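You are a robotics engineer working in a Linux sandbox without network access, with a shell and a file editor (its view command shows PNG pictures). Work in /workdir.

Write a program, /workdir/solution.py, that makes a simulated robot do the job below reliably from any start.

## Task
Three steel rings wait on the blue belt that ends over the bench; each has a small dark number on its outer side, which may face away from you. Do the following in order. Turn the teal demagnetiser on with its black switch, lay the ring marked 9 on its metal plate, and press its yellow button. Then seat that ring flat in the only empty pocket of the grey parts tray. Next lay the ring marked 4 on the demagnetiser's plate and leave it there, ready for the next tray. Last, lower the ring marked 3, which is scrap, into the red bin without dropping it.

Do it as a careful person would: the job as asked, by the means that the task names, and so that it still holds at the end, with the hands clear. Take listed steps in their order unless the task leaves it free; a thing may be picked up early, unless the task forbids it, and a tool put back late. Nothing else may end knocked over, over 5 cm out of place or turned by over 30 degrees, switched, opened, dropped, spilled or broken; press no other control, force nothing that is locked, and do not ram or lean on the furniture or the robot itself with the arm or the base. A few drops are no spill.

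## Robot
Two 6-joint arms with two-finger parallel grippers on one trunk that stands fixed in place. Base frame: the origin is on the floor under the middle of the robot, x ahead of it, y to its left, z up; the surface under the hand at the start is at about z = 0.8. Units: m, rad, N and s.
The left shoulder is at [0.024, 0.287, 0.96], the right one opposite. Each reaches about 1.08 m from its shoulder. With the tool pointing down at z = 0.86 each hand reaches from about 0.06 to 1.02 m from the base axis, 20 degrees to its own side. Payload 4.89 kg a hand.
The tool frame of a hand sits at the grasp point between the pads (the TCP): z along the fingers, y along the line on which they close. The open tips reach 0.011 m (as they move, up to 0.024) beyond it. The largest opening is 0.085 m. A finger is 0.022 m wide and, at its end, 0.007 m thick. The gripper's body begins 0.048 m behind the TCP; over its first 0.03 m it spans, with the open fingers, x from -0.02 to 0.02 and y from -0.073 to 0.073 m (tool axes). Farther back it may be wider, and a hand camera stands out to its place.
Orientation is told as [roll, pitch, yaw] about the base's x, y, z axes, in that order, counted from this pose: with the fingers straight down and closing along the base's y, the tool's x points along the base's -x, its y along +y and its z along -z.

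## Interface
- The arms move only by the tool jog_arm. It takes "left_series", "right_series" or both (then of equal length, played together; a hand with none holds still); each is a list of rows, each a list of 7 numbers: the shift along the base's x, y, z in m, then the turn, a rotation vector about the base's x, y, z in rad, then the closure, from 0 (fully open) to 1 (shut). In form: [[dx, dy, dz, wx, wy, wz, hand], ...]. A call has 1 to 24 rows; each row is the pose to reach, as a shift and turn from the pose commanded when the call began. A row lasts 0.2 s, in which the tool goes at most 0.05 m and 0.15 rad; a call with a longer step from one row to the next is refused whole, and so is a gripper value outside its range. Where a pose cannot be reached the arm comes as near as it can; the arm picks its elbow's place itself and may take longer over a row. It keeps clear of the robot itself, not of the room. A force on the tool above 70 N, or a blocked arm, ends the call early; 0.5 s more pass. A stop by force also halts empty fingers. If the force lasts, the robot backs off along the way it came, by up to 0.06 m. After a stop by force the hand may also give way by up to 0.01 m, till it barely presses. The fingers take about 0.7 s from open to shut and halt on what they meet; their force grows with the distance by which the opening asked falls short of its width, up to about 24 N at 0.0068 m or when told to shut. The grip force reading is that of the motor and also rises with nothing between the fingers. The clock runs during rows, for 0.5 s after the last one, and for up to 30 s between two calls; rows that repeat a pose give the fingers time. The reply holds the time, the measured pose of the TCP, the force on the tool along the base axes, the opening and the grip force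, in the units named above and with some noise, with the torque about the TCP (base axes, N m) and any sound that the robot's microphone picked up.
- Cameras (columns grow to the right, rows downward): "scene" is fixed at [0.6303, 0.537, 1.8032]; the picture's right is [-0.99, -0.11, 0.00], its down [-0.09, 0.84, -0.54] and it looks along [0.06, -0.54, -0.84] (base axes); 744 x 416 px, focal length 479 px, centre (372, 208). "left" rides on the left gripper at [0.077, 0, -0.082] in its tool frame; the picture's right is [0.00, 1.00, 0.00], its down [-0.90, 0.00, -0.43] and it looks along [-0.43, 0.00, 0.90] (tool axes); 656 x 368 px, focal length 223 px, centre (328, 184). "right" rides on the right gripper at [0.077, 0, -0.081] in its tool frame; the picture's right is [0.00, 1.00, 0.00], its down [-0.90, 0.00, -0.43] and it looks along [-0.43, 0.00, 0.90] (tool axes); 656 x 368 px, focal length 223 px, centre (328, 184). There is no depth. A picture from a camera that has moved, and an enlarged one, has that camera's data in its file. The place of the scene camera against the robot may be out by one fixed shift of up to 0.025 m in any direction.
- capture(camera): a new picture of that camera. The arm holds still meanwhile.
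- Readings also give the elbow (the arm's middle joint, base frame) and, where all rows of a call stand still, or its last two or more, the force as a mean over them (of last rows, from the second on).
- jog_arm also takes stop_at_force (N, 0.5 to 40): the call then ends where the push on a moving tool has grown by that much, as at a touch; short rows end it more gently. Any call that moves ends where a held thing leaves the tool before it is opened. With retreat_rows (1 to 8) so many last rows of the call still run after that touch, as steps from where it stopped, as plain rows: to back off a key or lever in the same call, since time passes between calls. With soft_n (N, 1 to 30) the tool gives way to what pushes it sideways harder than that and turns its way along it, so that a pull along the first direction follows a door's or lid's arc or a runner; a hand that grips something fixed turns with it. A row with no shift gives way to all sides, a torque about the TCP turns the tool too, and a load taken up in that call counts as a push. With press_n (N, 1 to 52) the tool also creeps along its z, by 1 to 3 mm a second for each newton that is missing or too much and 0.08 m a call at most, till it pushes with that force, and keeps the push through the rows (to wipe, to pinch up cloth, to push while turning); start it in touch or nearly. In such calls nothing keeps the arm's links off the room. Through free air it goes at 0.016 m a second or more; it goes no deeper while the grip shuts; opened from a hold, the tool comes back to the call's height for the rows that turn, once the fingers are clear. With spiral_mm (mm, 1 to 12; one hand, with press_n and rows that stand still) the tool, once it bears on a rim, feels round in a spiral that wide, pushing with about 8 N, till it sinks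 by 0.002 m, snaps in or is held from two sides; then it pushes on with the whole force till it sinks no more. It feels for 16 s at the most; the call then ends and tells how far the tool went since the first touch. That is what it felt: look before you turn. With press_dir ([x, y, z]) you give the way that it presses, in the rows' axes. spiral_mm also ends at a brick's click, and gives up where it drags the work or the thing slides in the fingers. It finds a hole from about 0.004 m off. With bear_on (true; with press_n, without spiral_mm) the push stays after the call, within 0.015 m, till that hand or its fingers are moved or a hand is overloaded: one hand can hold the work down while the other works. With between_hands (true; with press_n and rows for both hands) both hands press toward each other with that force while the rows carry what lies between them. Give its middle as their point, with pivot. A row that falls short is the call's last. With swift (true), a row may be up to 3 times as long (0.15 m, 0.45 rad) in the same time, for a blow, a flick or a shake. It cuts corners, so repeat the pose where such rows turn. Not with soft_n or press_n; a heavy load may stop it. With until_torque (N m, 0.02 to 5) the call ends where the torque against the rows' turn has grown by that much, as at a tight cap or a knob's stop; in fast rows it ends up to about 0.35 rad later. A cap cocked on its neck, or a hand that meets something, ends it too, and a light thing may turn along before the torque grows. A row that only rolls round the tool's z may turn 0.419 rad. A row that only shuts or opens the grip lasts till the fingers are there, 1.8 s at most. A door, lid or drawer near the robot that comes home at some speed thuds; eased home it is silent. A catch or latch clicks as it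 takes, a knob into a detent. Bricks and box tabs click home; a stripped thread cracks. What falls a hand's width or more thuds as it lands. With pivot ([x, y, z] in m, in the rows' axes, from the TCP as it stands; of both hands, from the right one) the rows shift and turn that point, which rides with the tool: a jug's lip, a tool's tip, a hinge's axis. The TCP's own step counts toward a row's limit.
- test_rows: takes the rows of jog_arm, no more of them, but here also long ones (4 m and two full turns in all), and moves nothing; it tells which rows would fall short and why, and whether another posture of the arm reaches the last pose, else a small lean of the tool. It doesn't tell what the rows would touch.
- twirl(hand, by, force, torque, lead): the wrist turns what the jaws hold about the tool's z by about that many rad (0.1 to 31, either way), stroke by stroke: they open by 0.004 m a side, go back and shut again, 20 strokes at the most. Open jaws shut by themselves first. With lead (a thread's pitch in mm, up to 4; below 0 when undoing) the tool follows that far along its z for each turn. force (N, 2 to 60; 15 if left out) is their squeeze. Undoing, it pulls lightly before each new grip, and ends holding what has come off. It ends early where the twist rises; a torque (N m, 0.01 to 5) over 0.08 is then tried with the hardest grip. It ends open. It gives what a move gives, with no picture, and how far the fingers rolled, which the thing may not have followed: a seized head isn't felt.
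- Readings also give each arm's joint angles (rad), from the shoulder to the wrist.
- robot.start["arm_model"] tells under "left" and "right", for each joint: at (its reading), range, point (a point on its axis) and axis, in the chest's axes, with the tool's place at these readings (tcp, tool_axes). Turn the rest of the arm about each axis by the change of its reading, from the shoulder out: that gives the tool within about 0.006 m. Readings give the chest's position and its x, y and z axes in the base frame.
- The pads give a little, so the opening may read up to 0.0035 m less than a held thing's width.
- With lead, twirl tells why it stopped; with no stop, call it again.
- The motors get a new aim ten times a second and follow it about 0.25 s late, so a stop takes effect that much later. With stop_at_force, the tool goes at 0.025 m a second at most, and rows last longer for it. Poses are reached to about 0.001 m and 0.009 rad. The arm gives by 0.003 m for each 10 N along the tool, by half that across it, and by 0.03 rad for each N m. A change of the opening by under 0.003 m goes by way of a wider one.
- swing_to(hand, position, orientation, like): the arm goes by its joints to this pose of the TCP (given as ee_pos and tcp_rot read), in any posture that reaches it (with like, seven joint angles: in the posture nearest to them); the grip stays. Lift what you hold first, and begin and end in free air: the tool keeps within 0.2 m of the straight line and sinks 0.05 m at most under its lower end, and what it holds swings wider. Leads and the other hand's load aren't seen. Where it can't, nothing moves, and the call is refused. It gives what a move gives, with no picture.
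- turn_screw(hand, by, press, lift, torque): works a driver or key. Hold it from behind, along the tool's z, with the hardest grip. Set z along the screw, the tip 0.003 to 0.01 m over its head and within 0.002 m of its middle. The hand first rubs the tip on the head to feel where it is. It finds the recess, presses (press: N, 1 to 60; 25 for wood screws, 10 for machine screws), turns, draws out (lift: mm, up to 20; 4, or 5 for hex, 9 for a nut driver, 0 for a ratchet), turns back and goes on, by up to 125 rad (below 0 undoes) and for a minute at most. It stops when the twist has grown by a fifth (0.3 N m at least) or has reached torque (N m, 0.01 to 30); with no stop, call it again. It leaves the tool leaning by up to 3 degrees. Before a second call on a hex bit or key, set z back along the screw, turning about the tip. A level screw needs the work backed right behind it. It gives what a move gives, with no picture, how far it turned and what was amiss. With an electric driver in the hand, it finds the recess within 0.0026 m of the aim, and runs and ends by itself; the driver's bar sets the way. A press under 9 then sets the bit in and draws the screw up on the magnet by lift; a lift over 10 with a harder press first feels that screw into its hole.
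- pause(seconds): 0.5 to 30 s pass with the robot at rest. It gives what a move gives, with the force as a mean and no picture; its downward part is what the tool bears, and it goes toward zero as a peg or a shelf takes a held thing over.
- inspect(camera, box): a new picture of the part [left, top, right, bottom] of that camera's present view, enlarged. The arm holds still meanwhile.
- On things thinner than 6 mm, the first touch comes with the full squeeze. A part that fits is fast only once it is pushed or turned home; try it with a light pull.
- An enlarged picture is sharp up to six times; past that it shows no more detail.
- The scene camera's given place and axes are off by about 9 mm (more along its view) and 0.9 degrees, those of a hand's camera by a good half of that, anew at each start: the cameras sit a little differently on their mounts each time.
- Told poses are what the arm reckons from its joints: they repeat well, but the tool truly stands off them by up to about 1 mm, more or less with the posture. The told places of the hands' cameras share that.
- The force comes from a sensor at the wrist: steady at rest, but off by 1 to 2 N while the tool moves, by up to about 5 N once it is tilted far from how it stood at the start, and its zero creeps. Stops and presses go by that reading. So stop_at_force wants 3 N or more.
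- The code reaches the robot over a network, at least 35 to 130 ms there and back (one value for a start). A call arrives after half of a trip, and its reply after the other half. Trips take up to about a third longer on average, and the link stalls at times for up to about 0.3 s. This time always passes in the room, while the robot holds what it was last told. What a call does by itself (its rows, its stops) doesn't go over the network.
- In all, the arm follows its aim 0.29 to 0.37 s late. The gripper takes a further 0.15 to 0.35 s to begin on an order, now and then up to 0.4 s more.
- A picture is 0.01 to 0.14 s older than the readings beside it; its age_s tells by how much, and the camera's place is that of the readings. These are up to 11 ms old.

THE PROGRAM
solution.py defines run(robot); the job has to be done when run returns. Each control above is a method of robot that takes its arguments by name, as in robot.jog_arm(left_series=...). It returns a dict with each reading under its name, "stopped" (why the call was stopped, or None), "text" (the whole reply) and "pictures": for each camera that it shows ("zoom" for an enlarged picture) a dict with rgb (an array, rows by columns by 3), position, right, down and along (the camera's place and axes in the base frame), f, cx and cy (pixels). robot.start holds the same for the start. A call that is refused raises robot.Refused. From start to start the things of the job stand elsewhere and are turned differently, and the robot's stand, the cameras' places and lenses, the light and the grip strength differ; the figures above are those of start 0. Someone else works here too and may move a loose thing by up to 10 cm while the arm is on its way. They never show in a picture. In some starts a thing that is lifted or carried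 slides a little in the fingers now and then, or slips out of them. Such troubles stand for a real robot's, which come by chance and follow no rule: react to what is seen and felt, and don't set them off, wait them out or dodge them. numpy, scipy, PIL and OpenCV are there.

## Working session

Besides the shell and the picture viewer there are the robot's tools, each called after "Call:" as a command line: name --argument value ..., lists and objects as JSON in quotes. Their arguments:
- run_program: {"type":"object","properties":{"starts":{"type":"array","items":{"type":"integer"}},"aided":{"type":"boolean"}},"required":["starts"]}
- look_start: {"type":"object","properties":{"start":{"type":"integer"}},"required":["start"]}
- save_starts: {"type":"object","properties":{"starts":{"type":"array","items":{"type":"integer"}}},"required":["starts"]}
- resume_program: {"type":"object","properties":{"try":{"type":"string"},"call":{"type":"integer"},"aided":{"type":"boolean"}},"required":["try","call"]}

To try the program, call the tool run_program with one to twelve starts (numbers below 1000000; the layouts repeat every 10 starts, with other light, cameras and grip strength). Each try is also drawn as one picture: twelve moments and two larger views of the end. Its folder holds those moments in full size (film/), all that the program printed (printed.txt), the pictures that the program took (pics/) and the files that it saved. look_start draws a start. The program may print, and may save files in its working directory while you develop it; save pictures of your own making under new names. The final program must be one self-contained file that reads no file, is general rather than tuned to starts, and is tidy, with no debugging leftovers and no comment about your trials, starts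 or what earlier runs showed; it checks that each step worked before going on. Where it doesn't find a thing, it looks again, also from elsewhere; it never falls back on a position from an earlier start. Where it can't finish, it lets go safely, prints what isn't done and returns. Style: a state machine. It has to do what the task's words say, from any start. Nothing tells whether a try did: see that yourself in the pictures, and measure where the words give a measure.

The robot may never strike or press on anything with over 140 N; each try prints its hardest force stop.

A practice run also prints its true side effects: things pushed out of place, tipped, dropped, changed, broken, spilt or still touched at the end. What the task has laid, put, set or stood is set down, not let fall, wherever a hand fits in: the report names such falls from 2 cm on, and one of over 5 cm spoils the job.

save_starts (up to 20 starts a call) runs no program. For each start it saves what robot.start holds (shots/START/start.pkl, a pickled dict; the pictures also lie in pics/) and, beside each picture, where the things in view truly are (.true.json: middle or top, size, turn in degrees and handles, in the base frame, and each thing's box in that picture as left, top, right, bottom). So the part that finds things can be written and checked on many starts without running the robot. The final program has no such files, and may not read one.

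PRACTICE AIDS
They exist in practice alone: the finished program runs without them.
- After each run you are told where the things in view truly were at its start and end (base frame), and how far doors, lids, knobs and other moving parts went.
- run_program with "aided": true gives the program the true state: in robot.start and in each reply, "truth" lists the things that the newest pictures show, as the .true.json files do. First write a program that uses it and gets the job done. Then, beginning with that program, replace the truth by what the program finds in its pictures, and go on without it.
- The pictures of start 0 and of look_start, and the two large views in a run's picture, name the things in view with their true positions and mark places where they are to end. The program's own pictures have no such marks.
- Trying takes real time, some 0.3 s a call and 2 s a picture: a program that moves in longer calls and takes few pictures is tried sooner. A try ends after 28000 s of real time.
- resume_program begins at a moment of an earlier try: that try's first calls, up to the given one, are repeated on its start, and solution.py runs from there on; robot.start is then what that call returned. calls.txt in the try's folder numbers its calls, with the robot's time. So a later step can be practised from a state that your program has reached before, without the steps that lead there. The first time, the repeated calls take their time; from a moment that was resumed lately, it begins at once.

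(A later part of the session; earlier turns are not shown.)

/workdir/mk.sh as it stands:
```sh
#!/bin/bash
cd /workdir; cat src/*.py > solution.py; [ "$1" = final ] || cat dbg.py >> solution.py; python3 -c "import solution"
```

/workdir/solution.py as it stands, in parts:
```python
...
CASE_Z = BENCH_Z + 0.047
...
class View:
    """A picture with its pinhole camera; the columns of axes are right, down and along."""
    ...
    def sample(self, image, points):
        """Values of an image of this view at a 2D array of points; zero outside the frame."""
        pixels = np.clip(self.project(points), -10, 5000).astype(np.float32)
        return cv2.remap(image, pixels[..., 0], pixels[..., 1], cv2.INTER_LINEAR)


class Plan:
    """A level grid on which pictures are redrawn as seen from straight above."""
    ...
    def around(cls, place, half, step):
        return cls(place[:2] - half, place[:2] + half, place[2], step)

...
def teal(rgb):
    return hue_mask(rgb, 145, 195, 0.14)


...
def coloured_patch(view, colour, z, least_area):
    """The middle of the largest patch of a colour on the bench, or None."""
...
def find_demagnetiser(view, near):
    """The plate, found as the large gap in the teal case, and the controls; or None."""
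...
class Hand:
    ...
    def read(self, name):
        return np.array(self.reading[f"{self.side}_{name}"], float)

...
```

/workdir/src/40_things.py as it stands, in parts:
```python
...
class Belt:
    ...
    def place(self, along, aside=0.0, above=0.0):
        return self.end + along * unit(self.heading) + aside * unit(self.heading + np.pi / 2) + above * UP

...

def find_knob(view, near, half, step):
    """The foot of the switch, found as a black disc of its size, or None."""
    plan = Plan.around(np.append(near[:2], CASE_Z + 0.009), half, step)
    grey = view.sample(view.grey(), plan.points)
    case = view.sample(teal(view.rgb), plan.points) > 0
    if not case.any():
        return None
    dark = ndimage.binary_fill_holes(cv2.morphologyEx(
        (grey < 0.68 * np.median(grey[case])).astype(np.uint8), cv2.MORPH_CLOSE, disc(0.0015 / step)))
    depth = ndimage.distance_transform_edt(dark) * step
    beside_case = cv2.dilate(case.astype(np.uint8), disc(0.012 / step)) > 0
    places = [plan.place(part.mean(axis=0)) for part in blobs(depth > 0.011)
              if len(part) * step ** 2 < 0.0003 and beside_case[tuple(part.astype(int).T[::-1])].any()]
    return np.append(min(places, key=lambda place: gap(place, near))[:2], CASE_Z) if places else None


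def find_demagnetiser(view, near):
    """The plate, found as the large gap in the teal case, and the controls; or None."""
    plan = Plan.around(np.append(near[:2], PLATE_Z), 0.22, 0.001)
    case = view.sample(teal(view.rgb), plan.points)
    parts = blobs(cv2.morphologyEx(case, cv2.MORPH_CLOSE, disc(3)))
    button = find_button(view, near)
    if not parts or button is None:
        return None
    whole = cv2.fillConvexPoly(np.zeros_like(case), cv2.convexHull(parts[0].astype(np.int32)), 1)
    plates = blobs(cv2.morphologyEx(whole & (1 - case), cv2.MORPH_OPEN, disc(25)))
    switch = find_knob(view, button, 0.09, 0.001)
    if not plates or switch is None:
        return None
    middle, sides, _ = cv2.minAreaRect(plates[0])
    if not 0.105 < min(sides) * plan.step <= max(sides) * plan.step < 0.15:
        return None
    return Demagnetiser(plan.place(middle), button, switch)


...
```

```bash
cd /workdir && cat src/60_job.py
```

```text
# ---------------------------------------------------------------- the job

# Corners of the open gripper in the tool frame, from the fingertips back to the camera and the wrist.
GRIPPER_CORNERS = np.array([
    (x, side * y, z) for side in (-1, 1) for x, y, z in [
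        (-0.011, 0.043, 0.012), (0.011, 0.043, 0.012), (0.0, 0.043, 0.012), (-0.011, 0.050, 0.012),
        (0.011, 0.050, 0.012), (-0.008, 0.056, 0.005), (0.008, 0.056, 0.005), (-0.011, 0.043, -0.010),
        (-0.011, 0.057, -0.010), (-0.012, 0.058, -0.025), (-0.018, 0.076, -0.033), (0.018, 0.076, -0.033),
        (-0.02, 0.0, -0.048), (-0.018, 0.072, -0.090), (-0.055, 0.015, -0.085), (0.092, 0.016, -0.085),
        (0.104, 0.016, -0.109), (-0.04, 0.02, -0.15), (-0.045, 0.03, -0.22)]])
ALL_HEADINGS = rad(np.arange(0.0, 360.0, 5.0))
ALL_LEANS = rad([0, 10, 20, 30, 40, 45, 50, 55, 60])
BIN_LEAN = rad(13)
BIN_SHIFT = 0.019
HOVER = 0.055
SURE_DIGIT = 0.76


@dataclass(eq=False)
class Ring:
    """One of the three rings of the job."""
    seen: Sighting
    number: int = None
    likeness: dict = field(default_factory=lambda: dict.fromkeys(STROKES, 0.0))
    searched: np.ndarray = field(default_factory=lambda: np.zeros(len(SECTORS), bool))
    hindered: list = field(default_factory=list)
    lost: bool = False


@dataclass
class Seat:
    """Where a ring's foot is to rest, and how the hand may stand as it sets it there."""
    name: str
    foot: np.ndarray
    headings: np.ndarray
    leans: np.ndarray
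    depth: float = 0.005
    shift: float = 0.0
    entry: float = 0.012

    def spot(self, heading):
        return self.foot + self.shift * unit(heading)


@dataclass
class Transfer:
    hand: Hand
    pick_heading: float
    lean: float
    seat: Seat
    seat_heading: float


class Job:
    """A state machine: each state does one step, checks it and names the next."""

    def __init__(self, robot):
        self.robot = robot
        self.left, self.right = Hand(robot, "left"), Hand(robot, "right")
        self.belt = self.demagnetiser = self.tray = self.bin = None
        self.rings = []
        self.holder = None
        self.undone = ["switch the demagnetiser on", "lay ring 9 on the plate", "press the yellow button",
                       "seat ring 9 in the tray", "lay ring 4 on the plate", "lower ring 3 into the bin"]

    # ---- the states

    def run(self):
        state, failures = self.find_equipment, 0
        while state is not None:
            try:
                state, failures = state(), 0
            except (Trouble, self.robot.Refused) as trouble:
                failures += 1
                print(f"{state.__name__}: {trouble}")
                self.let_go()
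                if failures >= 8:
                    break
        for hand in (self.left, self.right):
            self.attempt(self.park, hand)
        print("Not done: " + "; ".join(self.undone) if self.undone else "The job is done.")

    def find_equipment(self):
        self.use(self.left)
        self.locate_tray(self.left)
        if not self.left.calibrated:
            middle = np.mean([ring.top for ring in self.tray.rings], axis=0)
            self.calibrate(self.left, min(self.tray.rings, key=lambda ring: gap(ring.top, middle)))
            self.locate_tray(self.left)
        self.locate_demagnetiser()
        return self.switch_on

    def switch_on(self):
        self.use(self.left)
        pointing = self.read_switch()
        if not self.is_on(pointing):
            self.turn_switch(pointing)
            if not self.is_on(self.read_switch()):
                raise Trouble("the switch does not point to ON")
        self.tick("switch the demagnetiser on")
        return self.find_belt_rings

    def find_belt_rings(self):
        self.use(self.right)
        self.locate_belt_rings()
        if not self.right.calibrated:
            self.calibrate(self.right, self.rings[0].seen)
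            self.locate_belt_rings()
        self.locate_bin(self.right)
        return self.read_numbers

    def read_numbers(self):
        self.use(self.right)
        for ring in self.rings:
            if ring.lost:
                self.search(ring)
        while not self.assign_numbers():
            pose = self.best_reading_pose()
            if pose is None:
                self.turn_unread_ring()
                raise Trouble("two numbers were out of sight, so a ring was turned round")
            self.right.travel(pose)
            self.read_from_here()
        return self.lay_first_ring

    def lay_first_ring(self):
        self.deliver(self.ring(9), self.plate_seat)
        self.tick("lay ring 9 on the plate")
        return self.pulse

    def pulse(self):
        self.use(self.left)
        if not self.rests_on(self.ring(9), self.plate_seat(), self.left):
            return self.lay_first_ring
        self.press_button()
        if not self.rests_on(self.ring(9), self.plate_seat(), self.left):
            return self.lay_first_ring
        self.tick("press the yellow button")
        return self.seat_first_ring

    def seat_first_ring(self):
        self.deliver(self.ring(9), self.pocket_seat)
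        self.tick("seat ring 9 in the tray")
        return self.lay_second_ring

    def lay_second_ring(self):
        self.deliver(self.ring(4), self.plate_seat)
        self.tick("lay ring 4 on the plate")
        return self.scrap_third_ring

    def scrap_third_ring(self):
        self.use(self.right)
        self.locate_bin(self.right)
        self.deliver(self.ring(3), self.bin_seat)
        self.tick("lower ring 3 into the bin")
        return self.check_all

    def check_all(self):
        self.use(self.left)
        if not self.rests_on(self.ring(4), self.plate_seat(), self.left):
            self.deliver(self.ring(4), self.plate_seat)
        return None

    def tick(self, step):
        if step in self.undone:
            self.undone.remove(step)
        print(f"Done: {step}.")

    def ring(self, number):
        return next(ring for ring in self.rings if ring.number == number)

    # ---- sharing the room, and stopping safely

    def park(self, hand):
        side = 1 if hand is self.left else -1
        home = make_pose((0.5, side * 0.42, BENCH_Z + 0.36), np.pi)
        if gap(hand.pose, home) > 0.02:
            hand.travel(home, 0.048)

    def use(self, hand):
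        self.park(self.left if hand is self.right else self.right)

    def attempt(self, action, *arguments):
        try:
            action(*arguments)
        except (Trouble, self.robot.Refused) as trouble:
            print(f"{action.__name__}: {trouble}")

    def let_go(self):
        """After trouble: put down what is held, open both hands and lift them clear."""
        if self.holder is not None:
            self.attempt(self.put_aside, *self.holder)
        for hand in (self.left, self.right):
            self.attempt(self.clear, hand)
        self.holder = None

    def clear(self, hand):
        if hand.closure > 0:
            hand.set_opening(MAX_OPENING)
        if hand.pose[2] < CARRY_Z - 0.005:
            hand.line(raised(hand.pose, CARRY_Z), 0.02)

    def put_aside(self, hand, ring):
        """Set a held ring down on the belt, or else back where it was taken from."""
        ring.lost = True
        if not self.grips_ring(hand):
            ring.seen = Sighting(np.append(hand.pose[:2], ring.seen.top[2]), ring.seen.axes)
            return
        origin = Seat("its old place", ring.seen.top - RING_H * UP, ALL_HEADINGS, ALL_LEANS)
        for seat in [*self.belt_seats(ring), origin]:
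            options = self.stances(hand, ring, seat.headings, hand.pose[4], seat.spot, seat.depth)
            if options:
                return self.set_down(hand, ring, seat, min(options)[1])

    # ---- finding things

    def lookouts(self, hand, near):
        """Go through poses that look down on a place and then round about it, a picture at each."""
        outward = bearing(near[:2] - hand.chain.base[:2])
        spreads = [(0, 0), (0, 0), (-1, 0), (1, 0), (0, -1), (0, 1)]
        for k, (along, aside) in enumerate(spreads):
            target = near + 0.13 * (along * unit(0) + aside * unit(np.pi / 2))
            headings = (np.pi, np.pi / 2, outward + 0.5) if k != 1 else (np.pi / 2, outward + 0.5)
            for back, heading in itertools.product((0.0, 0.08, 0.16), headings):
                place = target - back * unit(outward) + 0.01 * unit(heading)
                pose = make_pose((place[0], place[1], max(near[2] + 0.2, CARRY_Z + 0.04)), heading)
                if hand.route(pose):
                    hand.travel(pose, 0.048 if self.holder is None else 0.03)
                    yield hand.look()
                    break

    def rough_place(self, colour, z, least_area):
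        """Where the largest patch of a colour is, by any camera; the hands go looking if need be."""
        def views():
            yield View.of(self.robot.capture(camera="scene")["pictures"]["scene"])
            yield self.left.look()
            yield self.right.look()
            for hand in (self.right, self.left) if self.holder is None else ():
                self.use(hand)
                yield from self.lookouts(hand, np.array([0.55, 0.5 * hand.chain.base[1], BENCH_Z + 0.15]))

        for view in views():
            place = coloured_patch(view, colour, z, least_area)
            if place is not None:
                return place
        raise Trouble(f"nothing {colour.__name__} is to be seen")

    def locate_demagnetiser(self):
        near = self.rough_place(teal, CASE_Z, 0.008)
        self.use(self.left)
        for view in self.lookouts(self.left, near):
            self.demagnetiser = find_demagnetiser(view, near)
            if self.demagnetiser is not None:
                return
        raise Trouble("the demagnetiser's plate and controls were not made out")

    def rings_in(self, hand, view, near, half):
        """The rings round a place in a picture, and in an enlarged one of that place."""
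        plan = Plan.around(near, half, 0.0007)
        close = hand.zoom(near, min(half, 0.16))
        rings = find_rings(close, plan) if close is not None else []
        return rings + [ring for ring in find_rings(view, plan) if all(gap(ring.top, o.top) > 0.03 for o in rings)]

    def locate_tray(self, hand):
        """The tray, known by its five rings; at first it is sought on the bench before the hand."""
        near = np.append(hand.pose[:2] + (0.07, 0.0), POCKET_Z + RING_H)
        if self.tray is not None:
            near = np.mean([ring.top for ring in self.tray.rings] + [self.tray.pocket + RING_H * UP], axis=0)
        for _ in range(2):
            rings = []
            for view in self.lookouts(hand, near):
                fresh = [ring for ring in self.rings_in(hand, view, near, 0.3) if abs(ring.top[2] - near[2]) < 0.015]
                rings = fresh + [old for old in rings if all(gap(old.top, new.top) > 0.06 for new in fresh)]
                tray = find_tray(rings[:9])
                if tray is not None:
                    self.tray = tray
                    return
            if rings:
                near = np.mean([ring.top for ring in rings], axis=0)
        raise Trouble("no tray with one empty pocket was found")

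    def locate_belt_rings(self):
        hand = self.right
        if self.belt is None:
            near = np.array([0.65, 0.65 * hand.chain.base[1], BELT_Z + 0.08])
            views = itertools.chain([hand.look()], self.lookouts(hand, near))
            self.belt = next(filter(None, map(find_belt, views)), None)
            if self.belt is None:
                raise Trouble("the blue belt was not found")
        found = []
        for k, along in enumerate((0.28, 0.38, 0.12, 0.28)):
            pose = make_pose(self.belt.place(along, -0.03, 0.2), self.belt.heading + np.pi / 2)
            if not hand.route(pose):
                continue
            hand.travel(pose, 0.048)
            view = hand.look()
            if k == 0:
                self.belt = find_belt(view) or self.belt
            ends = np.array([self.belt.place(a, side) for a in (0.0, 0.85) for side in (-0.07, 0.07)])
            plan = Plan(ends.min(axis=0), ends.max(axis=0), BELT_Z + RING_H, 0.0007)
            tiles = [self.belt.place(along + d, 0, RING_H) for d in (-0.2, 0, 0.2, 0.35)] if k else []
            for picture in itertools.chain([view], filter(None, (hand.zoom(tile, 0.12) for tile in tiles))):
                fresh = [ring for ring in find_rings(picture, plan) if self.belt.carries(ring)]
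                found = fresh + [old for old in found if all(gap(old.top, new.top) > 0.06 for new in fresh)]
                if len(found) >= 3:
                    found.sort(key=lambda ring: self.belt.local(ring.top)[0])
                    self.rings = [Ring(ring) for ring in found[:3]]
                    return
        raise Trouble(f"only {len(found)} rings were found on the belt")

    def hidden_pixels(self, hand, view):
        """The part of a hand's picture that its fingers and a held ring cover."""
        columns, rows = np.meshgrid(np.arange(view.size[0]), np.arange(view.size[1]))
        hidden = behind_fingers(view, np.stack([columns, rows], -1)).astype(np.uint8)
        if self.holder is not None:
            held = Sighting(hand.pose[:3] + 0.008 * UP, np.eye(3))
            outline = view.project(held.wall(SECTORS[:, None], np.array([0.0, RING_H + 0.008]), RING_R + 0.006))
            cv2.fillConvexPoly(hidden, cv2.convexHull(outline.reshape(-1, 2).astype(np.int32)), 1)
        return hidden > 0

    def locate_bin(self, hand):
        for _ in range(2):
            near = self.bin.foot if self.bin is not None else self.rough_place(red, BENCH_Z + 0.07, 0.012)
            if self.holder is None:
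                self.use(hand)
            for view in self.lookouts(hand, np.append(near[:2], BENCH_Z + BIN_SIZE[2])):
                found = find_bin(view, near, self.hidden_pixels(hand, view))
                if found is not None and view.shows(found.panels()).mean() > 0.7:
                    self.bin = found
                    return
            self.bin = None
        raise Trouble("the red bin was not made out")

    def sight(self, hand, top, within=0.02, half=0.055):
        """The ring near a place, from an enlarged picture: (view, sighting), or None."""
        view = hand.zoom(top, half)
        if view is not None:
            for ring in find_rings(view, Plan.around(top, half + 0.01, 0.0007)):
                if np.linalg.norm(ring.top - top) < within:
                    return view, ring
        return None

    def calibrate(self, hand, ring):
        """Learn how the camera sits on its mount, by looking at one ring from several sides."""
        hand.mount, track = np.zeros(6), []
        azimuth = hand.chain.azimuth(ring.top)
        for heading, height, lean in ((200, 0.15, 0), (200, 0.065, 0), (115, 0.065, 0), (30, 0.065, 0),
                                      (30, 0.065, 30)):
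< truncated lines 349-416 >
...es(pose) and hand.route(pose)), None)

    def read_from_here(self):
        hand = self.right
        for ring in self.rings:
            fresh = self.fresh_sectors(hand.camera_at(hand.pose), ring)
            if ring.number is not None or not fresh.any():
                continue
            found = self.sight(hand, ring.seen.top)
            if found is None:
                before = ring.seen
                self.search(ring)
                if gap(before.top, ring.seen.top) < 0.005:
                    ring.searched |= fresh
                return
            view, ring.seen = found
            ring.searched |= ndimage.maximum_filter1d(fresh, 1)
            scores = digit_likeness(view, ring.seen)
            if max(scores.values()) > max(ring.likeness.values()):
                ring.likeness = scores

    def turn_unread_ring(self):
        """Set an unread ring down on a clear stretch of the belt with its hidden side turned out."""
        for ring in sorted(self.rings, key=lambda ring: gap(ring.seen.top, self.right.chain.base)):
            own = Seat("the belt", ring.seen.top - RING_H * UP, ALL_HEADINGS, ALL_LEANS)
            for seat in [*self.belt_seats(ring), own] if ring.number is None else []:
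                transfer = self.plan(ring, seat, wanted_turn=rad(130))
                if transfer is not None:
                    ring.searched[:] = False
                    return self.carry_out(ring, transfer)

    # ---- the demagnetiser's controls

    def read_switch(self):
        """Look straight down on the switch; gives the way that it points."""
        hand, unit_ = self.left, self.demagnetiser
        for heading in unit_.off_bearing + np.pi + rad([0, -50, 50]):
            place = unit_.switch - CAMERA_IN_TOOL[0] * unit(heading)
            pose = make_pose((place[0], place[1], CARRY_Z), heading)
            if not hand.route(pose):
                continue
            hand.travel(pose)
            view = hand.zoom(unit_.switch + 0.02 * UP, 0.045)
            foot = find_knob(view, unit_.switch, 0.04, 0.00025) if view is not None else None
            pointing = switch_bearing(view, foot) if foot is not None else None
            if pointing is not None:
                unit_.switch = foot
                return pointing
        raise Trouble("the switch's pointer was not made out")

    def is_on(self, pointing):
        return abs(wrap(pointing - self.demagnetiser.off_bearing - Demagnetiser.throw)) < rad(12)

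    def turn_switch(self, pointing):
        hand, foot = self.left, self.demagnetiser.switch
        grip = hand.chain.unwound(make_pose(foot + (Demagnetiser.handle_height + 0.009) * UP, pointing + np.pi))
        hand.travel(raised(grip, grip[2] + 0.03))
        hand.set_opening(0.028)
        if hand.line(grip, 0.004, stop_at_force=5):
            raise Trouble("the fingers met something above the switch")
        hand.set_opening(0.0)
        if not 0.003 < hand.read("opening") < 0.014:
            raise Trouble("the switch's handle is not between the fingers")
        angle = wrap(self.demagnetiser.off_bearing + Demagnetiser.throw + rad(-3) - pointing)
        hand.line(hand.pose + [0, 0, 0, angle, 0], 0.02, until_torque=0.6)
        hand.set_opening(0.028)
        hand.move(raised(hand.pose, grip[2] + 0.04), 0.02)
        hand.set_opening(MAX_OPENING)

    def press_button(self):
        hand, unit_ = self.left, self.demagnetiser
        above = make_pose(np.append(unit_.button[:2], CARRY_Z), unit_.off_bearing + np.pi)
        hand.travel(above)
        view = hand.zoom(unit_.button + 0.02 * UP, 0.04)
        foot = find_button(view, unit_.button) if view is not None else None
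        if foot is None:
            raise Trouble("the yellow button was not seen")
        touching = make_pose(foot + (Demagnetiser.button_height + 0.024) * UP, above[3])
        hand.set_opening(0.0)
        hand.move(raised(touching, touching[2] + 0.008), 0.03)
        stopped = hand.line(raised(touching, touching[2] - 0.012), 0.001, stop_at_force=10)
        self.robot.pause(seconds=1.0)
        depth = touching[2] - hand.pose[2]
        hand.move(raised(touching, touching[2] + 0.03), 0.02)
        hand.set_opening(MAX_OPENING)
        if not stopped or depth < 0.001:
            raise Trouble("the button was not felt to go down")
        self.robot.pause(seconds=4.0)

    # ---- planning a transfer

    def plate_seat(self):
        return Seat("the plate", self.demagnetiser.plate, ALL_HEADINGS, ALL_LEANS)

    def pocket_seat(self):
        """The fingers go into two corners of the pocket, and no deeper than its rim."""
        diagonals = self.tray.heading + rad([45, 135, 225, 315])
        return Seat("the pocket", self.tray.pocket, diagonals, rad([0, 8, 15]), depth=0.0005, entry=0.035)

    def bin_seat(self):
        """The jaws lie along the bin; the lean lifts the camera over its rim."""
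        across = self.bin.heading + rad([90, -90])
        return Seat("the bin", self.bin.foot + Bin.floor_height * UP, across, np.array([BIN_LEAN]),
                    depth=0.002, shift=BIN_SHIFT, entry=BIN_SIZE[2] + 0.01)

    def belt_seats(self, ring):
        """Clear places on the belt's near part, the clearest first."""
        def room(place):
            return min([0.17] + [gap(place, other.seen.top) for other in self.rings if other is not ring])

        places = [self.belt.place(along) for along in (0.16, 0.2, 0.12, 0.24, 0.28, 0.09, 0.32)]
        return [Seat("the belt", place, ALL_HEADINGS, ALL_LEANS)
                for place in sorted(places, key=room, reverse=True) if room(place) > 0.1]

    def clearance(self, pose, ring):
        """How near the open gripper comes at this pose to the things that are known."""
        blocks = self.belt.blocks() + self.demagnetiser.blocks()
        if self.bin is not None and not self.bin.holds(pose[:3]):
            blocks.append(self.bin.block())
        others = [other.seen for other in self.rings if other is not ring] + self.tray.rings
        blocks += [Block(other.top, 0.0, (0, 0), RING_R) for other in others]
        corners = pose[:3] + GRIPPER_CORNERS @ tool_axes(pose).T
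        return min(block.distance(corners).min() for block in blocks)

    def stances(self, hand, ring, headings, lean, spot, depth):
        """(cost, heading) of each way in which the hand can hold a ring whose foot is at spot(heading)."""
        options = []
        for heading in headings:
            pose = hand.chain.unwound(make_pose(spot(heading) + (RING_H - depth) * UP, heading, lean))
            roll = abs(pose[3] - hand.chain.azimuth(pose) - np.pi)
            clearance = self.clearance(pose, ring)
            if roll > rad(168) or clearance < -0.002:
                continue
            tries = [pose, raised(pose, max(CARRY_Z, pose[2] + HOVER))]
            if all(hand.chain.reaches(p) for p in tries):
                options.append((max(0.0, 0.006 - clearance) * 1000, pose[3]))
        return options

    def plan(self, ring, seat, wanted_turn=None):
        """The hand, lean and headings that take a ring to a seat in one go, or None."""
        foot = ring.seen.top - RING_H * UP
        headings = [h for h in ALL_HEADINGS if all(abs(wrap(h - bad, np.pi)) > rad(17) for bad in ring.hindered)]
        best = None
        for lean, hand in itertools.product(seat.leans, (self.left, self.right)):
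            if max(gap(foot, hand.chain.base), gap(seat.foot, hand.chain.base)) > 0.91 + 0.25 * np.sin(lean):
                continue
            if best is not None and best[0] < 3 * lean:
                break
            picks = self.stances(hand, ring, headings, lean, lambda _: foot, seat.depth)
            drops = self.stances(hand, ring, seat.headings, lean, seat.spot, seat.depth) if picks else []
            for (pick_cost, pick), (drop_cost, drop) in itertools.product(picks, drops):
                turning = abs(drop - pick)
                cost = pick_cost + drop_cost + 3 * lean + 0.1 * abs(pick - hand.pose[3])
                cost += 0.3 * turning if wanted_turn is None else 2 * abs(turning - wanted_turn)
                if best is None or cost < best[0]:
                    best = cost, Transfer(hand, pick, lean, seat, drop)

    # ---- moving a ring

    def deliver(self, ring, seat_now):
        """Bring a ring to a seat; by way of the belt's near part if no one grip serves for both ends."""
        if ring.lost:
            self.search(ring)
        if self.is_seated(ring.seen, seat_now()):
            return
        transfer = self.plan(ring, seat_now())
        if transfer is None:
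            first = next(filter(None, (self.plan(ring, seat) for seat in self.belt_seats(ring))), None)
            if first is not None:
                self.carry_out(ring, first)
                transfer = self.plan(ring, seat_now())
        if transfer is None:
            ring.hindered, ring.lost = [], True
            raise Trouble(f"no grip takes ring {ring.number} to {seat_now().name}")
        self.carry_out(ring, transfer)

    def carry_out(self, ring, transfer):
        self.use(transfer.hand)
        self.pick_up(ring, transfer)
        self.set_down(transfer.hand, ring, transfer.seat, transfer.seat_heading)

    def grips_ring(self, hand):
        return hand.closure > 0 and abs(hand.read("opening") - 2 * RING_R + 0.001) < 0.004

    def confirm(self, hand, ring, within):
        """Look at a ring once more; if it has gone from its place, it has to be sought."""
        found = self.sight(hand, ring.seen.top, within)
        if found is None:
            ring.lost = True
            raise Trouble(f"ring {ring.number} is not where it was")
        ring.seen = found[1]

    def pick_up(self, ring, transfer):
        hand = transfer.hand

        def grip(height=0.0):
            return make_pose(ring.seen.top + (height - transfer.seat.depth) * UP, transfer.pick_heading, transfer.lean)

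        hand.travel(grip(HOVER), 0.048)
        self.confirm(hand, ring, 0.012)
        hand.move(grip(0.027), 0.02)
        self.confirm(hand, ring, 0.004)
        hand.move(grip(0.024), 0.02)
        if hand.line(grip(), 0.003, stop_at_force=4):
            hand.line(grip(HOVER), 0.02)
            self.confirm(hand, ring, 0.003)
            ring.hindered.append(transfer.pick_heading)
            raise Trouble(f"the fingers met something beside ring {ring.number}")
        self.confirm(hand, ring, 0.003)
        hand.set_opening(0.0)
        self.holder = hand, ring
        if not self.grips_ring(hand):
            raise Trouble(f"ring {ring.number} is not between the fingers")
        hand.move(raised(hand.pose, max(CARRY_Z, hand.pose[2] + HOVER)), 0.015)

    def holding_pose(self, hand, spot, heading):
        """The pose that puts the held ring's foot level on a spot, by how it now lies in the fingers."""
        found = self.sight(hand, hand.pose[:3] + 0.003 * UP, 0.03) if self.grips_ring(hand) else None
        if found is None:
            raise Trouble("the ring no longer sits well in the fingers")
        held, axes = found[1], hand.axes
        top, normal = axes.T @ (held.top - hand.pose[:3]), axes.T @ held.axes[:, 2]
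        pose = make_pose(spot, heading, np.arctan2(normal[0], -normal[2]))
        pose[:3] += RING_H * UP - tool_axes(pose) @ (top * [1, 0, 1])
        return pose

    def set_down(self, hand, ring, seat, heading):
        for _ in range(4):
            goal = self.holding_pose(hand, seat.spot(heading), heading)
            hand.travel(raised(goal, goal[2] + seat.entry + 0.035), 0.03)
            moved = self.recheck(hand, seat)
            if moved is None:
                break
            seat = moved
            options = self.stances(hand, ring, seat.headings, goal[4], seat.spot, seat.depth)
            if not options:
                raise Trouble(f"{seat.name} now needs another grip")
            heading = min(options, key=lambda option: option[0] + abs(option[1] - heading))[1]
        else:
            raise Trouble(f"{seat.name} does not stay in its place")
        goal = self.holding_pose(hand, seat.spot(heading), heading)
        hand.move(raised(goal, goal[2] + seat.entry), 0.015)
        stopped = seat.entry > 0.02 and hand.line(raised(goal, goal[2] + 0.008), 0.005, stop_at_force=5)
        stopped = stopped or hand.line(raised(goal, goal[2] - 0.008), 0.0015, stop_at_force=5)
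        height = hand.pose[2] - goal[2]
        if not stopped or height > 0.004 or not self.grips_ring(hand):
            hand.line(raised(goal, goal[2] + seat.entry + 0.02), 0.015)
            raise Trouble(f"ring {ring.number} did not come to rest on {seat.name} ({1000 * height:.0f} mm off)")
        hand.set_opening(MAX_OPENING)
        self.holder = None
        ring.seen = Sighting(seat.spot(heading) + RING_H * UP, ring.seen.axes)
        ring.lost, ring.hindered = False, []
        hand.move(raised(hand.pose, goal[2] + 0.03), 0.01)
        hand.move(raised(hand.pose, goal[2] + max(HOVER, seat.entry)), 0.02)
        self.confirm(hand, ring, 0.02)
        if not self.is_seated(ring.seen, seat):
            raise Trouble(f"ring {ring.number} does not lie flat on {seat.name}")

    def recheck(self, hand, seat):
        """The tray and the bin are loose: gives the seat anew if it has been moved, else None."""
        if seat.name == "the bin":
            view = hand.look()
            found = find_bin(view, self.bin.foot, self.hidden_pixels(hand, view))
            if found is None or gap(found.foot, self.bin.foot) > 0.005 or abs(
                    wrap(found.heading - self.bin.heading, np.pi)) > rad(3):
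                self.locate_bin(hand)
                return self.bin_seat()
        if seat.name == "the pocket":
            level = self.tray.pocket + RING_H * UP
            seen = [s for s in find_rings(hand.look(), Plan.around(level, 0.2, 0.0007))
                    if abs(s.top[2] - level[2]) < 0.012]
            if not seen or any(min(gap(s.top, known.top) for known in self.tray.rings) > 0.003 for s in seen):
                self.locate_tray(hand)
                return self.pocket_seat()
        return None

    def is_seated(self, seen, seat):
        reach = {"the pocket": 0.008, "the bin": 0.1}.get(seat.name, 0.02)
        return gap(seen.top, seat.foot) < reach and seen.tilt < rad(4) and abs(
            seen.top[2] - RING_H - seat.foot[2]) < 0.005

    def rests_on(self, ring, seat, hand):
        """Look whether a ring still lies on its seat."""
        view = hand.camera_at(hand.pose)
        outline = ring.seen.wall(SECTORS, 0.0)
        if not past_fingers(view, outline).all() or view.local(ring.seen.top)[2] > 0.3:
            next(self.lookouts(hand, ring.seen.top), None)
        found = self.sight(hand, ring.seen.top)
        ring.lost = found is None
        ring.seen = found[1] if found else ring.seen
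        return not ring.lost and self.is_seated(ring.seen, seat)


def run(robot):
    Job(robot).run()
```

```bash
cd /workdir && sed -n 340,425p src/60_job.py; ls runs v
```

```text
                    return view, ring
        return None

    def calibrate(self, hand, ring):
        """Learn how the camera sits on its mount, by looking at one ring from several sides."""
        hand.mount, track = np.zeros(6), []
        azimuth = hand.chain.azimuth(ring.top)
        for heading, height, lean in ((200, 0.15, 0), (200, 0.065, 0), (115, 0.065, 0), (30, 0.065, 0),
                                      (30, 0.065, 30)):
            pose = make_pose(ring.top + height * UP, azimuth + rad(heading), rad(lean))
            if track and hand.chain.follows([hand.pose, hand.chain.unwound(pose)], hand.joints):
                hand.move(pose, 0.048)
            elif hand.route(pose):
                hand.travel(pose, 0.048)
            track += filter(None, [self.sight(hand, ring.top, 0.03, 0.065)])
        mount, misfit = fit_mount([track]) if len(track) >= 4 else (None, np.inf)
        if misfit > 0.9:
            raise Trouble(f"the {hand.side} camera's views of a ring do not agree")
        hand.mount, hand.calibrated = mount, True

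    def search(self, ring):
        """Find a ring that is not where it was: it is the nearest one that is no other known ring."""
        near = ring.seen.top
        hands = sorted((self.left, self.right), key=lambda hand: gap(near, hand.chain.base))
        others = [other for other in self.rings if other is not ring]
        known = [other.seen for other in others] + self.tray.rings
        for hand in hands:
            self.use(hand)
            for view in self.lookouts(hand, near):
                level = np.append(near[:2], (BENCH_Z + BELT_Z) / 2 + RING_H)
                seen = self.rings_in(hand, view, level, 0.3)
                strangers = [s for s in seen if all(gap(s.top, k.top) > 0.02 for k in known)]
                for stranger in sorted(strangers, key=lambda s: gap(s.top, near)):
                    closer = self.sight(hand, stranger.top, 0.03)
                    if closer is not None:
                        ring.seen, ring.lost, ring.hindered = closer[1], False, []
                        return
        raise Trouble(f"ring {ring.number} was not found again")

    # ---- reading the numbers

    def assign_numbers(self):
        """Give the rings their numbers once two are read beyond doubt; the third follows."""
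        read = {}
        for ring in self.rings:
            (second, _), (score, digit) = sorted((v, k) for k, v in ring.likeness.items())[-2:]
            ring.number = digit if score > SURE_DIGIT and score > second + 0.12 else None
            if ring.number is not None:
                read.setdefault(digit, []).append(ring)
        for doubles in (group for group in read.values() if len(group) > 1):
            for ring in doubles:
                ring.number, ring.likeness = None, dict.fromkeys(STROKES, 0.0)
                ring.searched[:] = False
        missing = set(STROKES) - {ring.number for ring in self.rings}
        if len(missing) == 1:
            self.ring(None).number = missing.pop()
        return not missing

    def fresh_sectors(self, view, ring):
        others = [other.seen for other in self.rings if other is not ring]
        return legible_sectors(view, ring.seen, others) & ~ring.searched

    def best_reading_pose(self):
        """The pose that shows the most unsearched wall for the least travel, or None."""
        hand, here, options = self.right, self.right.pose, []
        unread = [ring for ring in self.rings if ring.number is None]
        for ring, around, distance, askew in itertools.product(
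                unread, rad(np.arange(0, 360, 30)), (0.13, 0.17, 0.22), rad([-80, -50, 0, 50, 80])):
            heading = around + askew
            place = ring.seen.top + distance * unit(around) - CAMERA_IN_TOOL[0] * unit(heading)
            pose = hand.chain.unwound(make_pose((place[0], place[1], CARRY_Z), heading))
            if self.belt.local(pose)[1] > -0.13:
                view = hand.camera_at(pose)
                gain = sum(np.count_nonzero(self.fresh_sectors(view, other)) for other in unread)
                if gain >= 2:
                    options.append((-gain / (1 + stride(here, pose)), len(options), pose))
        return next((pose for _, _, pose in sorted(options) if hand.chain.reaches(pose) and hand.route(pose)), None)

    def read_from_here(self):
        hand = self.right
        for ring in self.rings:
            fresh = self.fresh_sectors(hand.camera_at(hand.pose), ring)
            if ring.number is not None or not fresh.any():
                continue
            found = self.sight(hand, ring.seen.top)
            if found is None:
runs:
002_start0
003_start0
003_start1
004_start0
005_start0
006_start1
006_start2
006_start4

v:
a.png
b.png
miss_1_ring2.png
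```

```bash
cd /workdir && cat > an4.py <<'E'
import sys,pickle,time,json
from solution import *
from PIL import Image
tiles=[]
for s in (1,2,4):
    log=[(t,View(**d),g) for t,d,g in pickle.load(open(f'runs/006_start{s}/log.pkl','rb'))]
    L={t:(v,g) for t,v,g in log}
    v=L['bench'][0]; p=coloured_patch(v,teal,CASE_Z,0.005); d=find_demagnetiser(v,p)
    view=L['switch'][0]; step=0.00025
    plan=Plan.around(np.append(d.switch[:2], CASE_Z + 0.009), 0.04, step)
    grey = view.sample(view.grey(), plan.points)
    case = view.sample(teal(view.rgb), plan.points) > 0
    m=np.median(grey[case]); print(m, grey[160,::8].round())
    rgb=view.sample(view.rgb,plan.points)
    tiles.append(np.hstack([rgb,np.dstack([case*255]*3),np.dstack([(grey<0.68*m)*255]*3)]).astype(np.uint8))
Image.fromarray(np.vstack(tiles)).save('v/knob.png')
E
python3 an4.py
```

```text
114.39128 [  0. 106. 106. 113. 112. 112. 114. 116. 115. 114.  41.  67.  70.  72.
  71.  73.  73.  75.  79.  77.  77.  77.  78.  78.  76.  78.  78.  79.
  49. 114.  63.  86.  86.  90.  64. 109. 109. 106. 102.  97.  95.]
116.453125 [104. 111. 115. 119. 121. 124. 124. 127. 126. 111.  79.  59.  76.  77.
  77.  76.  77.  75.  78.  76.  76.  75. 253. 250. 251. 250. 249. 249.
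 250.  66.  68.  66. 195. 254.  64. 112. 112.  95.   0.   0.   0.]
107.42529 [  0.  97. 102. 102. 104. 107. 109. 110. 108.  57.  57.  66.  68.  67.
  70.  66.  69.  70.  69.  70.  73. 248. 243. 243. 243. 238. 237. 240.
 193.  88.  62.  56.  46. 234.  57. 103.  98.  91.  94.  91.  85.]
```

View /workdir/v/knob.png

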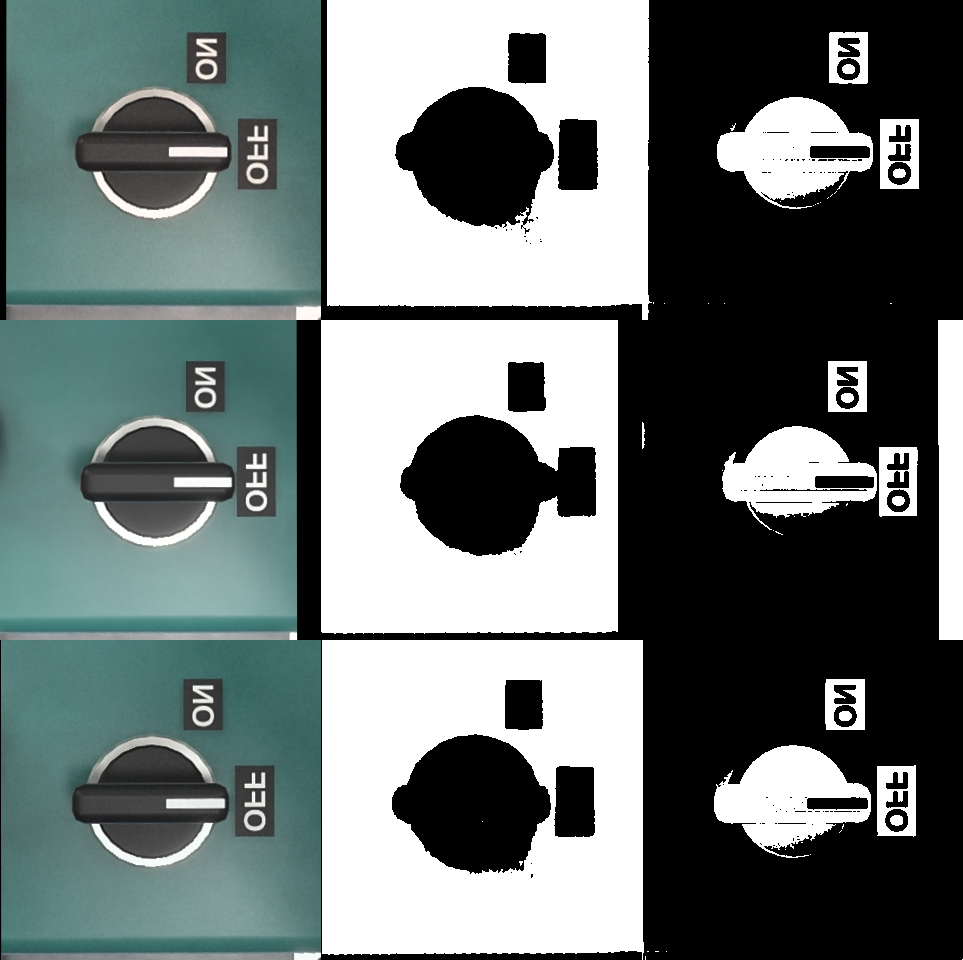

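```bash
cd /workdir && python3 - <<'E'
import re
s=open('src/40_things.py').read()
a=s.index('def find_knob'); b=s.index('def find_demagnetiser')
s=s[:a]+'''def find_knob(view, near, half, step):
    """The foot of the switch, found as a black disc in a bright bezel on the teal case, or None."""
    plan = Plan.around(np.append(near[:2], CASE_Z + 0.006), half, step)
    grey = view.sample(view.grey(), plan.points)
    case = view.sample(teal(view.rgb), plan.points).astype(np.float32)
    if not case.any():
        return None
    shade = np.clip(grey / np.median(grey[case > 0]), 0.65, 1.35)
    span = np.arange(-round(0.022 / step), round(0.022 / step) + 1) * step
    radius = np.hypot(*np.meshgrid(span, span))
    pattern = np.select([radius < 0.0143, radius < 0.0166], [-1.0, 1.0]).astype(np.float32)
    match = cv2.matchTemplate(shade, pattern, cv2.TM_CCOEFF_NORMED)
    surround = ((radius > 0.019) & (radius < 0.022)).astype(np.float32)
    match[cv2.matchTemplate(case, surround / surround.sum(), cv2.TM_CCORR) < 0.3] = 0
    _, score, _, corner = cv2.minMaxLoc(match)
    return np.append(plan.place(np.add(corner, len(span) // 2))[:2], CASE_Z) if score > 0.45 else None


'''+s[b:]
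open('src/40_things.py','w').write(s)
E
./mk.sh; sed -i 's/    _, score, _, corner = cv2.minMaxLoc(match)/&; print("score",round(score,2))/' solution.py; python3 an3.py
```

```text
[('0', [62, 47, 54]), ('0', [34, 44, 36]), ('0', [43, 54, 46]), ('0', [91, 45, 49]), ('1', [47, 35, 41]), ('1', [51, 41, 37]), ('1', [47, 39, 57]), ('1', [37, 40, 41]), ('2', [0, 0, 0]), ('2', [48, 42, 92]), ('2', [35, 38, 33]), ('2', [49, 47, 92]), ('l', [30, 27, 20]), ('l', [42, 53, 45]), ('l', [60, 49, 40]), ('l', [0, 0, 0]), ('l', [0, 0, 0]), ('l', [0, 0, 0])]
Belt(end=array([ 0.52, -0.31,  0.88]), heading=np.float64(0.0))
score 0.59
Demagnetiser(plate=array([0.81849994, 0.09799994, 0.85      ]), button=array([0.76486787, 0.21677353, 0.847     ]), switch=array([0.81886787, 0.22977353, 0.847     ]))
score 0.68
[0.81836787 0.22752353 0.847     ] -0.009414168906760709
[0.55464345 0.05485365 0.805     ] 0.0031586695086882784
(array([ 0.3329, -0.4145,  0.8   ]), np.float64(112.18987423898872)) 0.19995498657226562
[('0', [38, 41, 28]), ('0', [39, 33, 45]), ('0', [87, 48, 51]), ('0', [92, 46, 49]), ('1', [43, 97, 39]), ('1', [47, 40, 47]), ('1', [45, 47, 42]), ('1', [43, 38, 44]), ('2', [42, 39, 42]), ('l', [72, 37, 48]), ('l', [38, 43, 37]), ('l', [28, 25, 19]), ('l', [0, 0, 0]), ('l', [0, 0, 0]), ('l', [0, 0, 0])]
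Belt(end=array([ 0.46944412, -0.26191335,  0.88      ]), heading=np.float64(0.008726646259971648))
score 0.6
Demagnetiser(plate=array([0.77799998, 0.1505    , 0.85      ]), button=array([0.72422868, 0.26943217, 0.847     ]), switch=array([0.77822868, 0.28143217, 0.847     ]))
score 0.63
[0.77772868 0.28193217 0.847     ] -0.022412065252481177
[0.51363016 0.10815516 0.805     ] -0.0026993569764903066
(array([ 0.3127, -0.3578,  0.8   ]), np.float64(80.08100421419566)) 0.2212080955505371
[('0', [91, 45, 50]), ('0', [52, 50, 59]), ('0', [46, 49, 60]), ('0', [44, 38, 42]), ('1', [40, 97, 40]), ('1', [48, 45, 57]), ('2', [34, 36, 41]), ('1', [46, 97, 45]), ('2', [36, 38, 34]), ('1', [49, 43, 47]), ('2', [27, 38, 45]), ('l', [37, 34, 41]), ('l', [30, 14, 28]), ('l', [38, 32, 26]), ('l', [28, 22, 18]), ('l', [14, 8, 10]), ('l', [0, 0, 0])]
Belt(end=array([ 0.52, -0.31,  0.88]), heading=np.float64(0.0))
score 0.58
Demagnetiser(plate=array([0.81999998, 0.101     , 0.85      ]), button=array([0.76605205, 0.22046097, 0.847     ]), switch=array([0.82105205, 0.23246097, 0.847     ]))
score 0.67
[0.81905205 0.23296097 0.847     ] 0.01549042129789286
[0.55529624 0.05963468 0.805     ] -0.004069088036738992
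(array([ 0.3343, -0.419 ,  0.8   ]), np.float64(136.59346773286595)) 0.18737173080444336
0 [(34, 30, (38, 2)), (23, 15, (12, 0)), (10, 83, (6, 0))]
1 [(25, 8, (20, 0)), (16, None, (9, 0)), (12, 15, (8, 0))]
2 [(9, 16, (16, 0)), (9, None, (2, 0)), (13, 31, (8, 0))]
3 [(6, 14, (5, 0)), (22, None, (9, 1)), (10, 20, (9, 0))]
4 [(12, 13, (12, 0)), (14, 62, (8, 0)), (1, 95, (0, 0))]
5 [(23, 43, (29, 0)), (16, None, (5, 1)), (4, 18, (9, 0))]
6 [(18, 26, (21, 0)), (5, None, (13, -2)), (17, 85, (7, 0))]
7 [(22, 14, (13, 0)), (18, 79, (15, 0)), (22, 37, (10, 0))]
8 [(49, 67, (68, 1)), (18, 85, (2, 0)), (8, 38, (8, 0))]
9 [(18, 14, (19, 0)), (21, 15, (1, 2)), (11, 19, (8, 0))]
10 [(21, 3, (16, 0)), (24, None, (16, 0)), (12, 19, (5, 0))]
11 [(19, 37, (33, 2)), (21, None, (14, 2)), (15, None, (12, 0))]
12 [(34, 14, (17, 0)), (8, None, (7, 0)), (19, 55, (15, 0))]
13 [(17, 55, (26, 1)), (22, 11, (5, 0)), (16, 48, (7, 1))]
14 [(36, 26, (32, 0)), (14, None, (8, 0)), (11, 72, (6, 0))]
15 [(9, 20, (10, 1)), (20, None, (14, 1)), (9, 24, (2, 0))]
16 [(13, 23, (19, -2)), (18, None, (12, 0)), (20, 34, (7, 0))]
17 [(29, 28, (23, 0)), (23, 88, (8, 1)), (17, 49, (8, 0))]
18 [(17, 17, (15, -2)), (10, 83, (11, 0)), (10, 19, (7, 0))]
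19 [(41, 42, (46, 1)), (27, 35, (8, 1)), (101, 5, (8, 2))]
```

```bash
cd /workdir && sed -i 's/if score > 0.45 else None/if score > 0.4 else None/' src/40_things.py && ./mk.sh
```

```text
(no output)
```

Call:
run_program --starts '[1]'

```text
start 1: the program ran to its end; ended at 300 s after 181 calls; force stops 0; side effects: none; picture: runs/007_start1/film.png
truly, at the start (base frame, m): demagnetiser switch middle [0.822, 0.23, 0.862], turned to 0.0 degrees (shut 0.0, open 60.0); steel ring middle [0.872, -0.29, 0.893], turned -146.0 degrees; demagnetiser plate top [0.82, 0.1, 0.85], turned -90.0 degrees; demagnetiser pulse button middle [0.768, 0.218, 0.856], slid to -0.0 (shut 0.0, open 0.004); third tray pocket top [0.559, 0.057, 0.805], turned -90.0 degrees; steel ring middle [0.752, -0.339, 0.893], turned 88.0 degrees; steel ring middle [0.649, -0.325, 0.893], turned -169.0 degrees; reject bin top [0.333, -0.416, 0.804], turned -158.0 degrees; steel ring middle [0.559, 0.15, 0.818], turned -90.0 degrees; steel ring middle [0.559, 0.243, 0.818], turned -90.0 degrees; steel ring middle [0.652, 0.15, 0.818], turned -22.0 degrees; parts tray middle [0.605, 0.15, 0.809], turned -90.0 degrees; steel ring middle [0.652, 0.243, 0.818], turned -39.0 degrees; steel ring middle [0.652, 0.057, 0.818], turned -90.0 degrees; bench scale tare button middle [0.524, 0.365, 0.819], slid to -0.0 (shut 0.0, open 0.002); reject bin middle [0.333, -0.416, 0.862], turned -158.0 degrees
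truly, at the end (base frame, m): demagnetiser switch middle [0.822, 0.23, 0.862], turned to 60.0 degrees (shut 0.0, open 60.0); steel ring middle [0.559, 0.057, 0.818], turned -146.0 degrees; demagnetiser plate top [0.82, 0.1, 0.85], turned -90.0 degrees; demagnetiser pulse button middle [0.768, 0.218, 0.856], slid to -0.0 (shut 0.0, open 0.004); third tray pocket top [0.558, 0.057, 0.805], turned -90.0 degrees; steel ring middle [0.82, 0.098, 0.863], turned 88.0 degrees; steel ring middle [0.314, -0.423, 0.817], turned -167.0 degrees; reject bin top [0.333, -0.416, 0.804], turned -158.0 degrees; bench scale tare button middle [0.524, 0.365, 0.819], slid to -0.0 (shut 0.0, open 0.002); reject bin middle [0.333, -0.416, 0.862], turned -158.0 degrees; bench scale middle [0.61, 0.42, 0.809], turned -90.0 degrees; steel ring middle [0.558, 0.243, 0.818], turned -90.0 degrees; steel ring middle [0.651, 0.243, 0.818], turned -39.0 degrees; steel ring middle [0.558, 0.15, 0.818], turned -90.0 degrees
truly, parts that move: demagnetiser switch turns from 0 (shut) to 60 (open) degrees: 0 at the start, 0 to 60 on the way, 60 at the end; demagnetiser pulse button slides from 0 (shut) to 4 (open) mm: -0 at the start, -0 to 3.4 on the way, -0 at the end; bench scale tare button slides from 0 (shut) to 2 (open) mm: -0 at the start, -0 to -0 on the way, -0 at the end; ramp roller turns from 0 (shut) to 360 (open) degrees: 0 at the start, 0 to 0 on the way, 0 at the end; ramp roller turns from 0 (shut) to 360 (open) degrees: 0 at the start, 0 to 0 on the way, 0 at the end; ramp roller turns from 0 (shut) to 360 (open) degrees: 0 at the start, 0 to 0 on the way, 0 at the end; ramp roller turns from 0 (shut) to 360 (open) degrees: 0 at the start, 0 to 0 on the way, 0 at the end; ramp roller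 turns from 0 (shut) to 360 (open) degrees: 0 at the start, 0 to 0 on the way, 0 at the end
0 0.9743 | 60 10.1] F[-0.4 -0.3 -3.1] M[ 0.03 -0.03  0.01] op 0.0800    
   . jog r t=234 [0.8207 0.0986 0.9188 | 60 10.1] F[-0.3 -0.5 -2.9] M[ 0.06 -0.03  0.  ] op 0.0800    
   . sight (0.8210 0.0984 0.9236 y88 t0.4) 
   . holding_pose [0.8200 0.0985 0.8712 | 60 9.7] 
   . jog r t=236 [0.8195 0.0985 0.8829 | 60 9.6] F[-0.5  0.1 -4.2] M[-0.02 -0.05  0.03] op 0.0800    
   . jog r t=239 [0.8201 0.0987 0.8703 | 60 9.6] F[ 0.3 -0.2 -1.5] M[0.04 0.17 0.03] op 0.0800 {'stop_at_force': 5} stopped in row 12 (right hand): the force on the tool changed by as much as was asked; the commanded pose now   
   . set_opening r t=241 (0.085,) -> 0.0851 grip 0.0 F[0.5 0.2 0.1] 
   . sight (0.8204 0.0984 0.8757 y88 t0.2) 
Done: lay ring 4 on the plate.
   . locate_bin [ 0.3332 -0.4153  0.8   ] 112.2 
   . plan the bin right pick 200 lean 13 drop 202 
   . sight (0.6500 -0.3249 0.9056 y-169 t0.1) 
   . sight (0.6503 -0.3249 0.9056 y-169 t0.2) 
   . jog r t=261 [0.6502 -0.3255 0.9035 | 200 12.8] F[ 0.3 -0.1  0.7] M[0.03 0.02 0.01] op 0.0851 {'stop_at_force': 4}   
   . sight (0.6500 -0.3250 0.9053 y-169 t0.3) 
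   . set_opening r t=264 (0.0,) -> 0.0800 grip 28.8 F[-0.7  0.8  1.8] 
   . jog r t=266 [0.6501 -0.3259 0.9745 | 200 12.7] F[ 0.   0.7 -3.8] M[-0.08  0.01  0.02] op 0.0800    
   . sight (0.6503 -0.3260 0.9757 y-169 t0.3) 
   . holding_pose [0.3155 -0.4225 0.8288 | 202 13.0] 
   . jog r t=267 [0.6503 -0.3250 0.9752 | 200 12.8] F[-0.6  0.5 -3.9] M[-0.05 -0.06  0.05] op 0.0800    
   . jog r t=271 [0.3151 -0.4227 0.9988 | 202 12.8] F[ 0.6  0.2 -3.7] M[-0.01  0.08 -0.01] op 0.0800    
   . sight (0.3153 -0.4230 1.0001 y-167 t0.2) 
   . holding_pose [0.3155 -0.4225 0.8287 | 202 12.9] 
   . jog r t=274 [0.3156 -0.4222 0.9635 | 202 12.8] F[-0.1  0.2 -2.8] M[ 0.   -0.04  0.04] op 0.0800    
   . jog r t=277 [0.3156 -0.4227 0.9004 | 203 13.1] F[-0.2  0.2 -3.1] M[-0.01 -0.01  0.02] op 0.0800 {'stop_at_force': 5}   
   . jog r t=280 [0.3152 -0.4223 0.8367 | 202 12.9] F[-0.1 -0.3 -3.1] M[ 0.07 -0.03  0.02] op 0.0800 {'stop_at_force': 5}   
   . jog r t=283 [0.3153 -0.4227 0.8279 | 202 12.9] F[ 0.2  0.6 -2.7] M[-0.11 -0.03  0.05] op 0.0800 {'stop_at_force': 5} stopped in row 9 (right hand): the force on the tool changed by as much as was asked; the commanded pose now l  
   . set_opening r t=284 (0.085,) -> 0.0851 grip 0.1 F[-0.1  0.   0.5] 
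   . sight (0.3153 -0.4231 0.8298 y-167 t0.3) 
Done: lower ring 3 into the bin.
   . sight (0.8200 0.0986 0.8771 y88 t0.3) 
The job is done.
```

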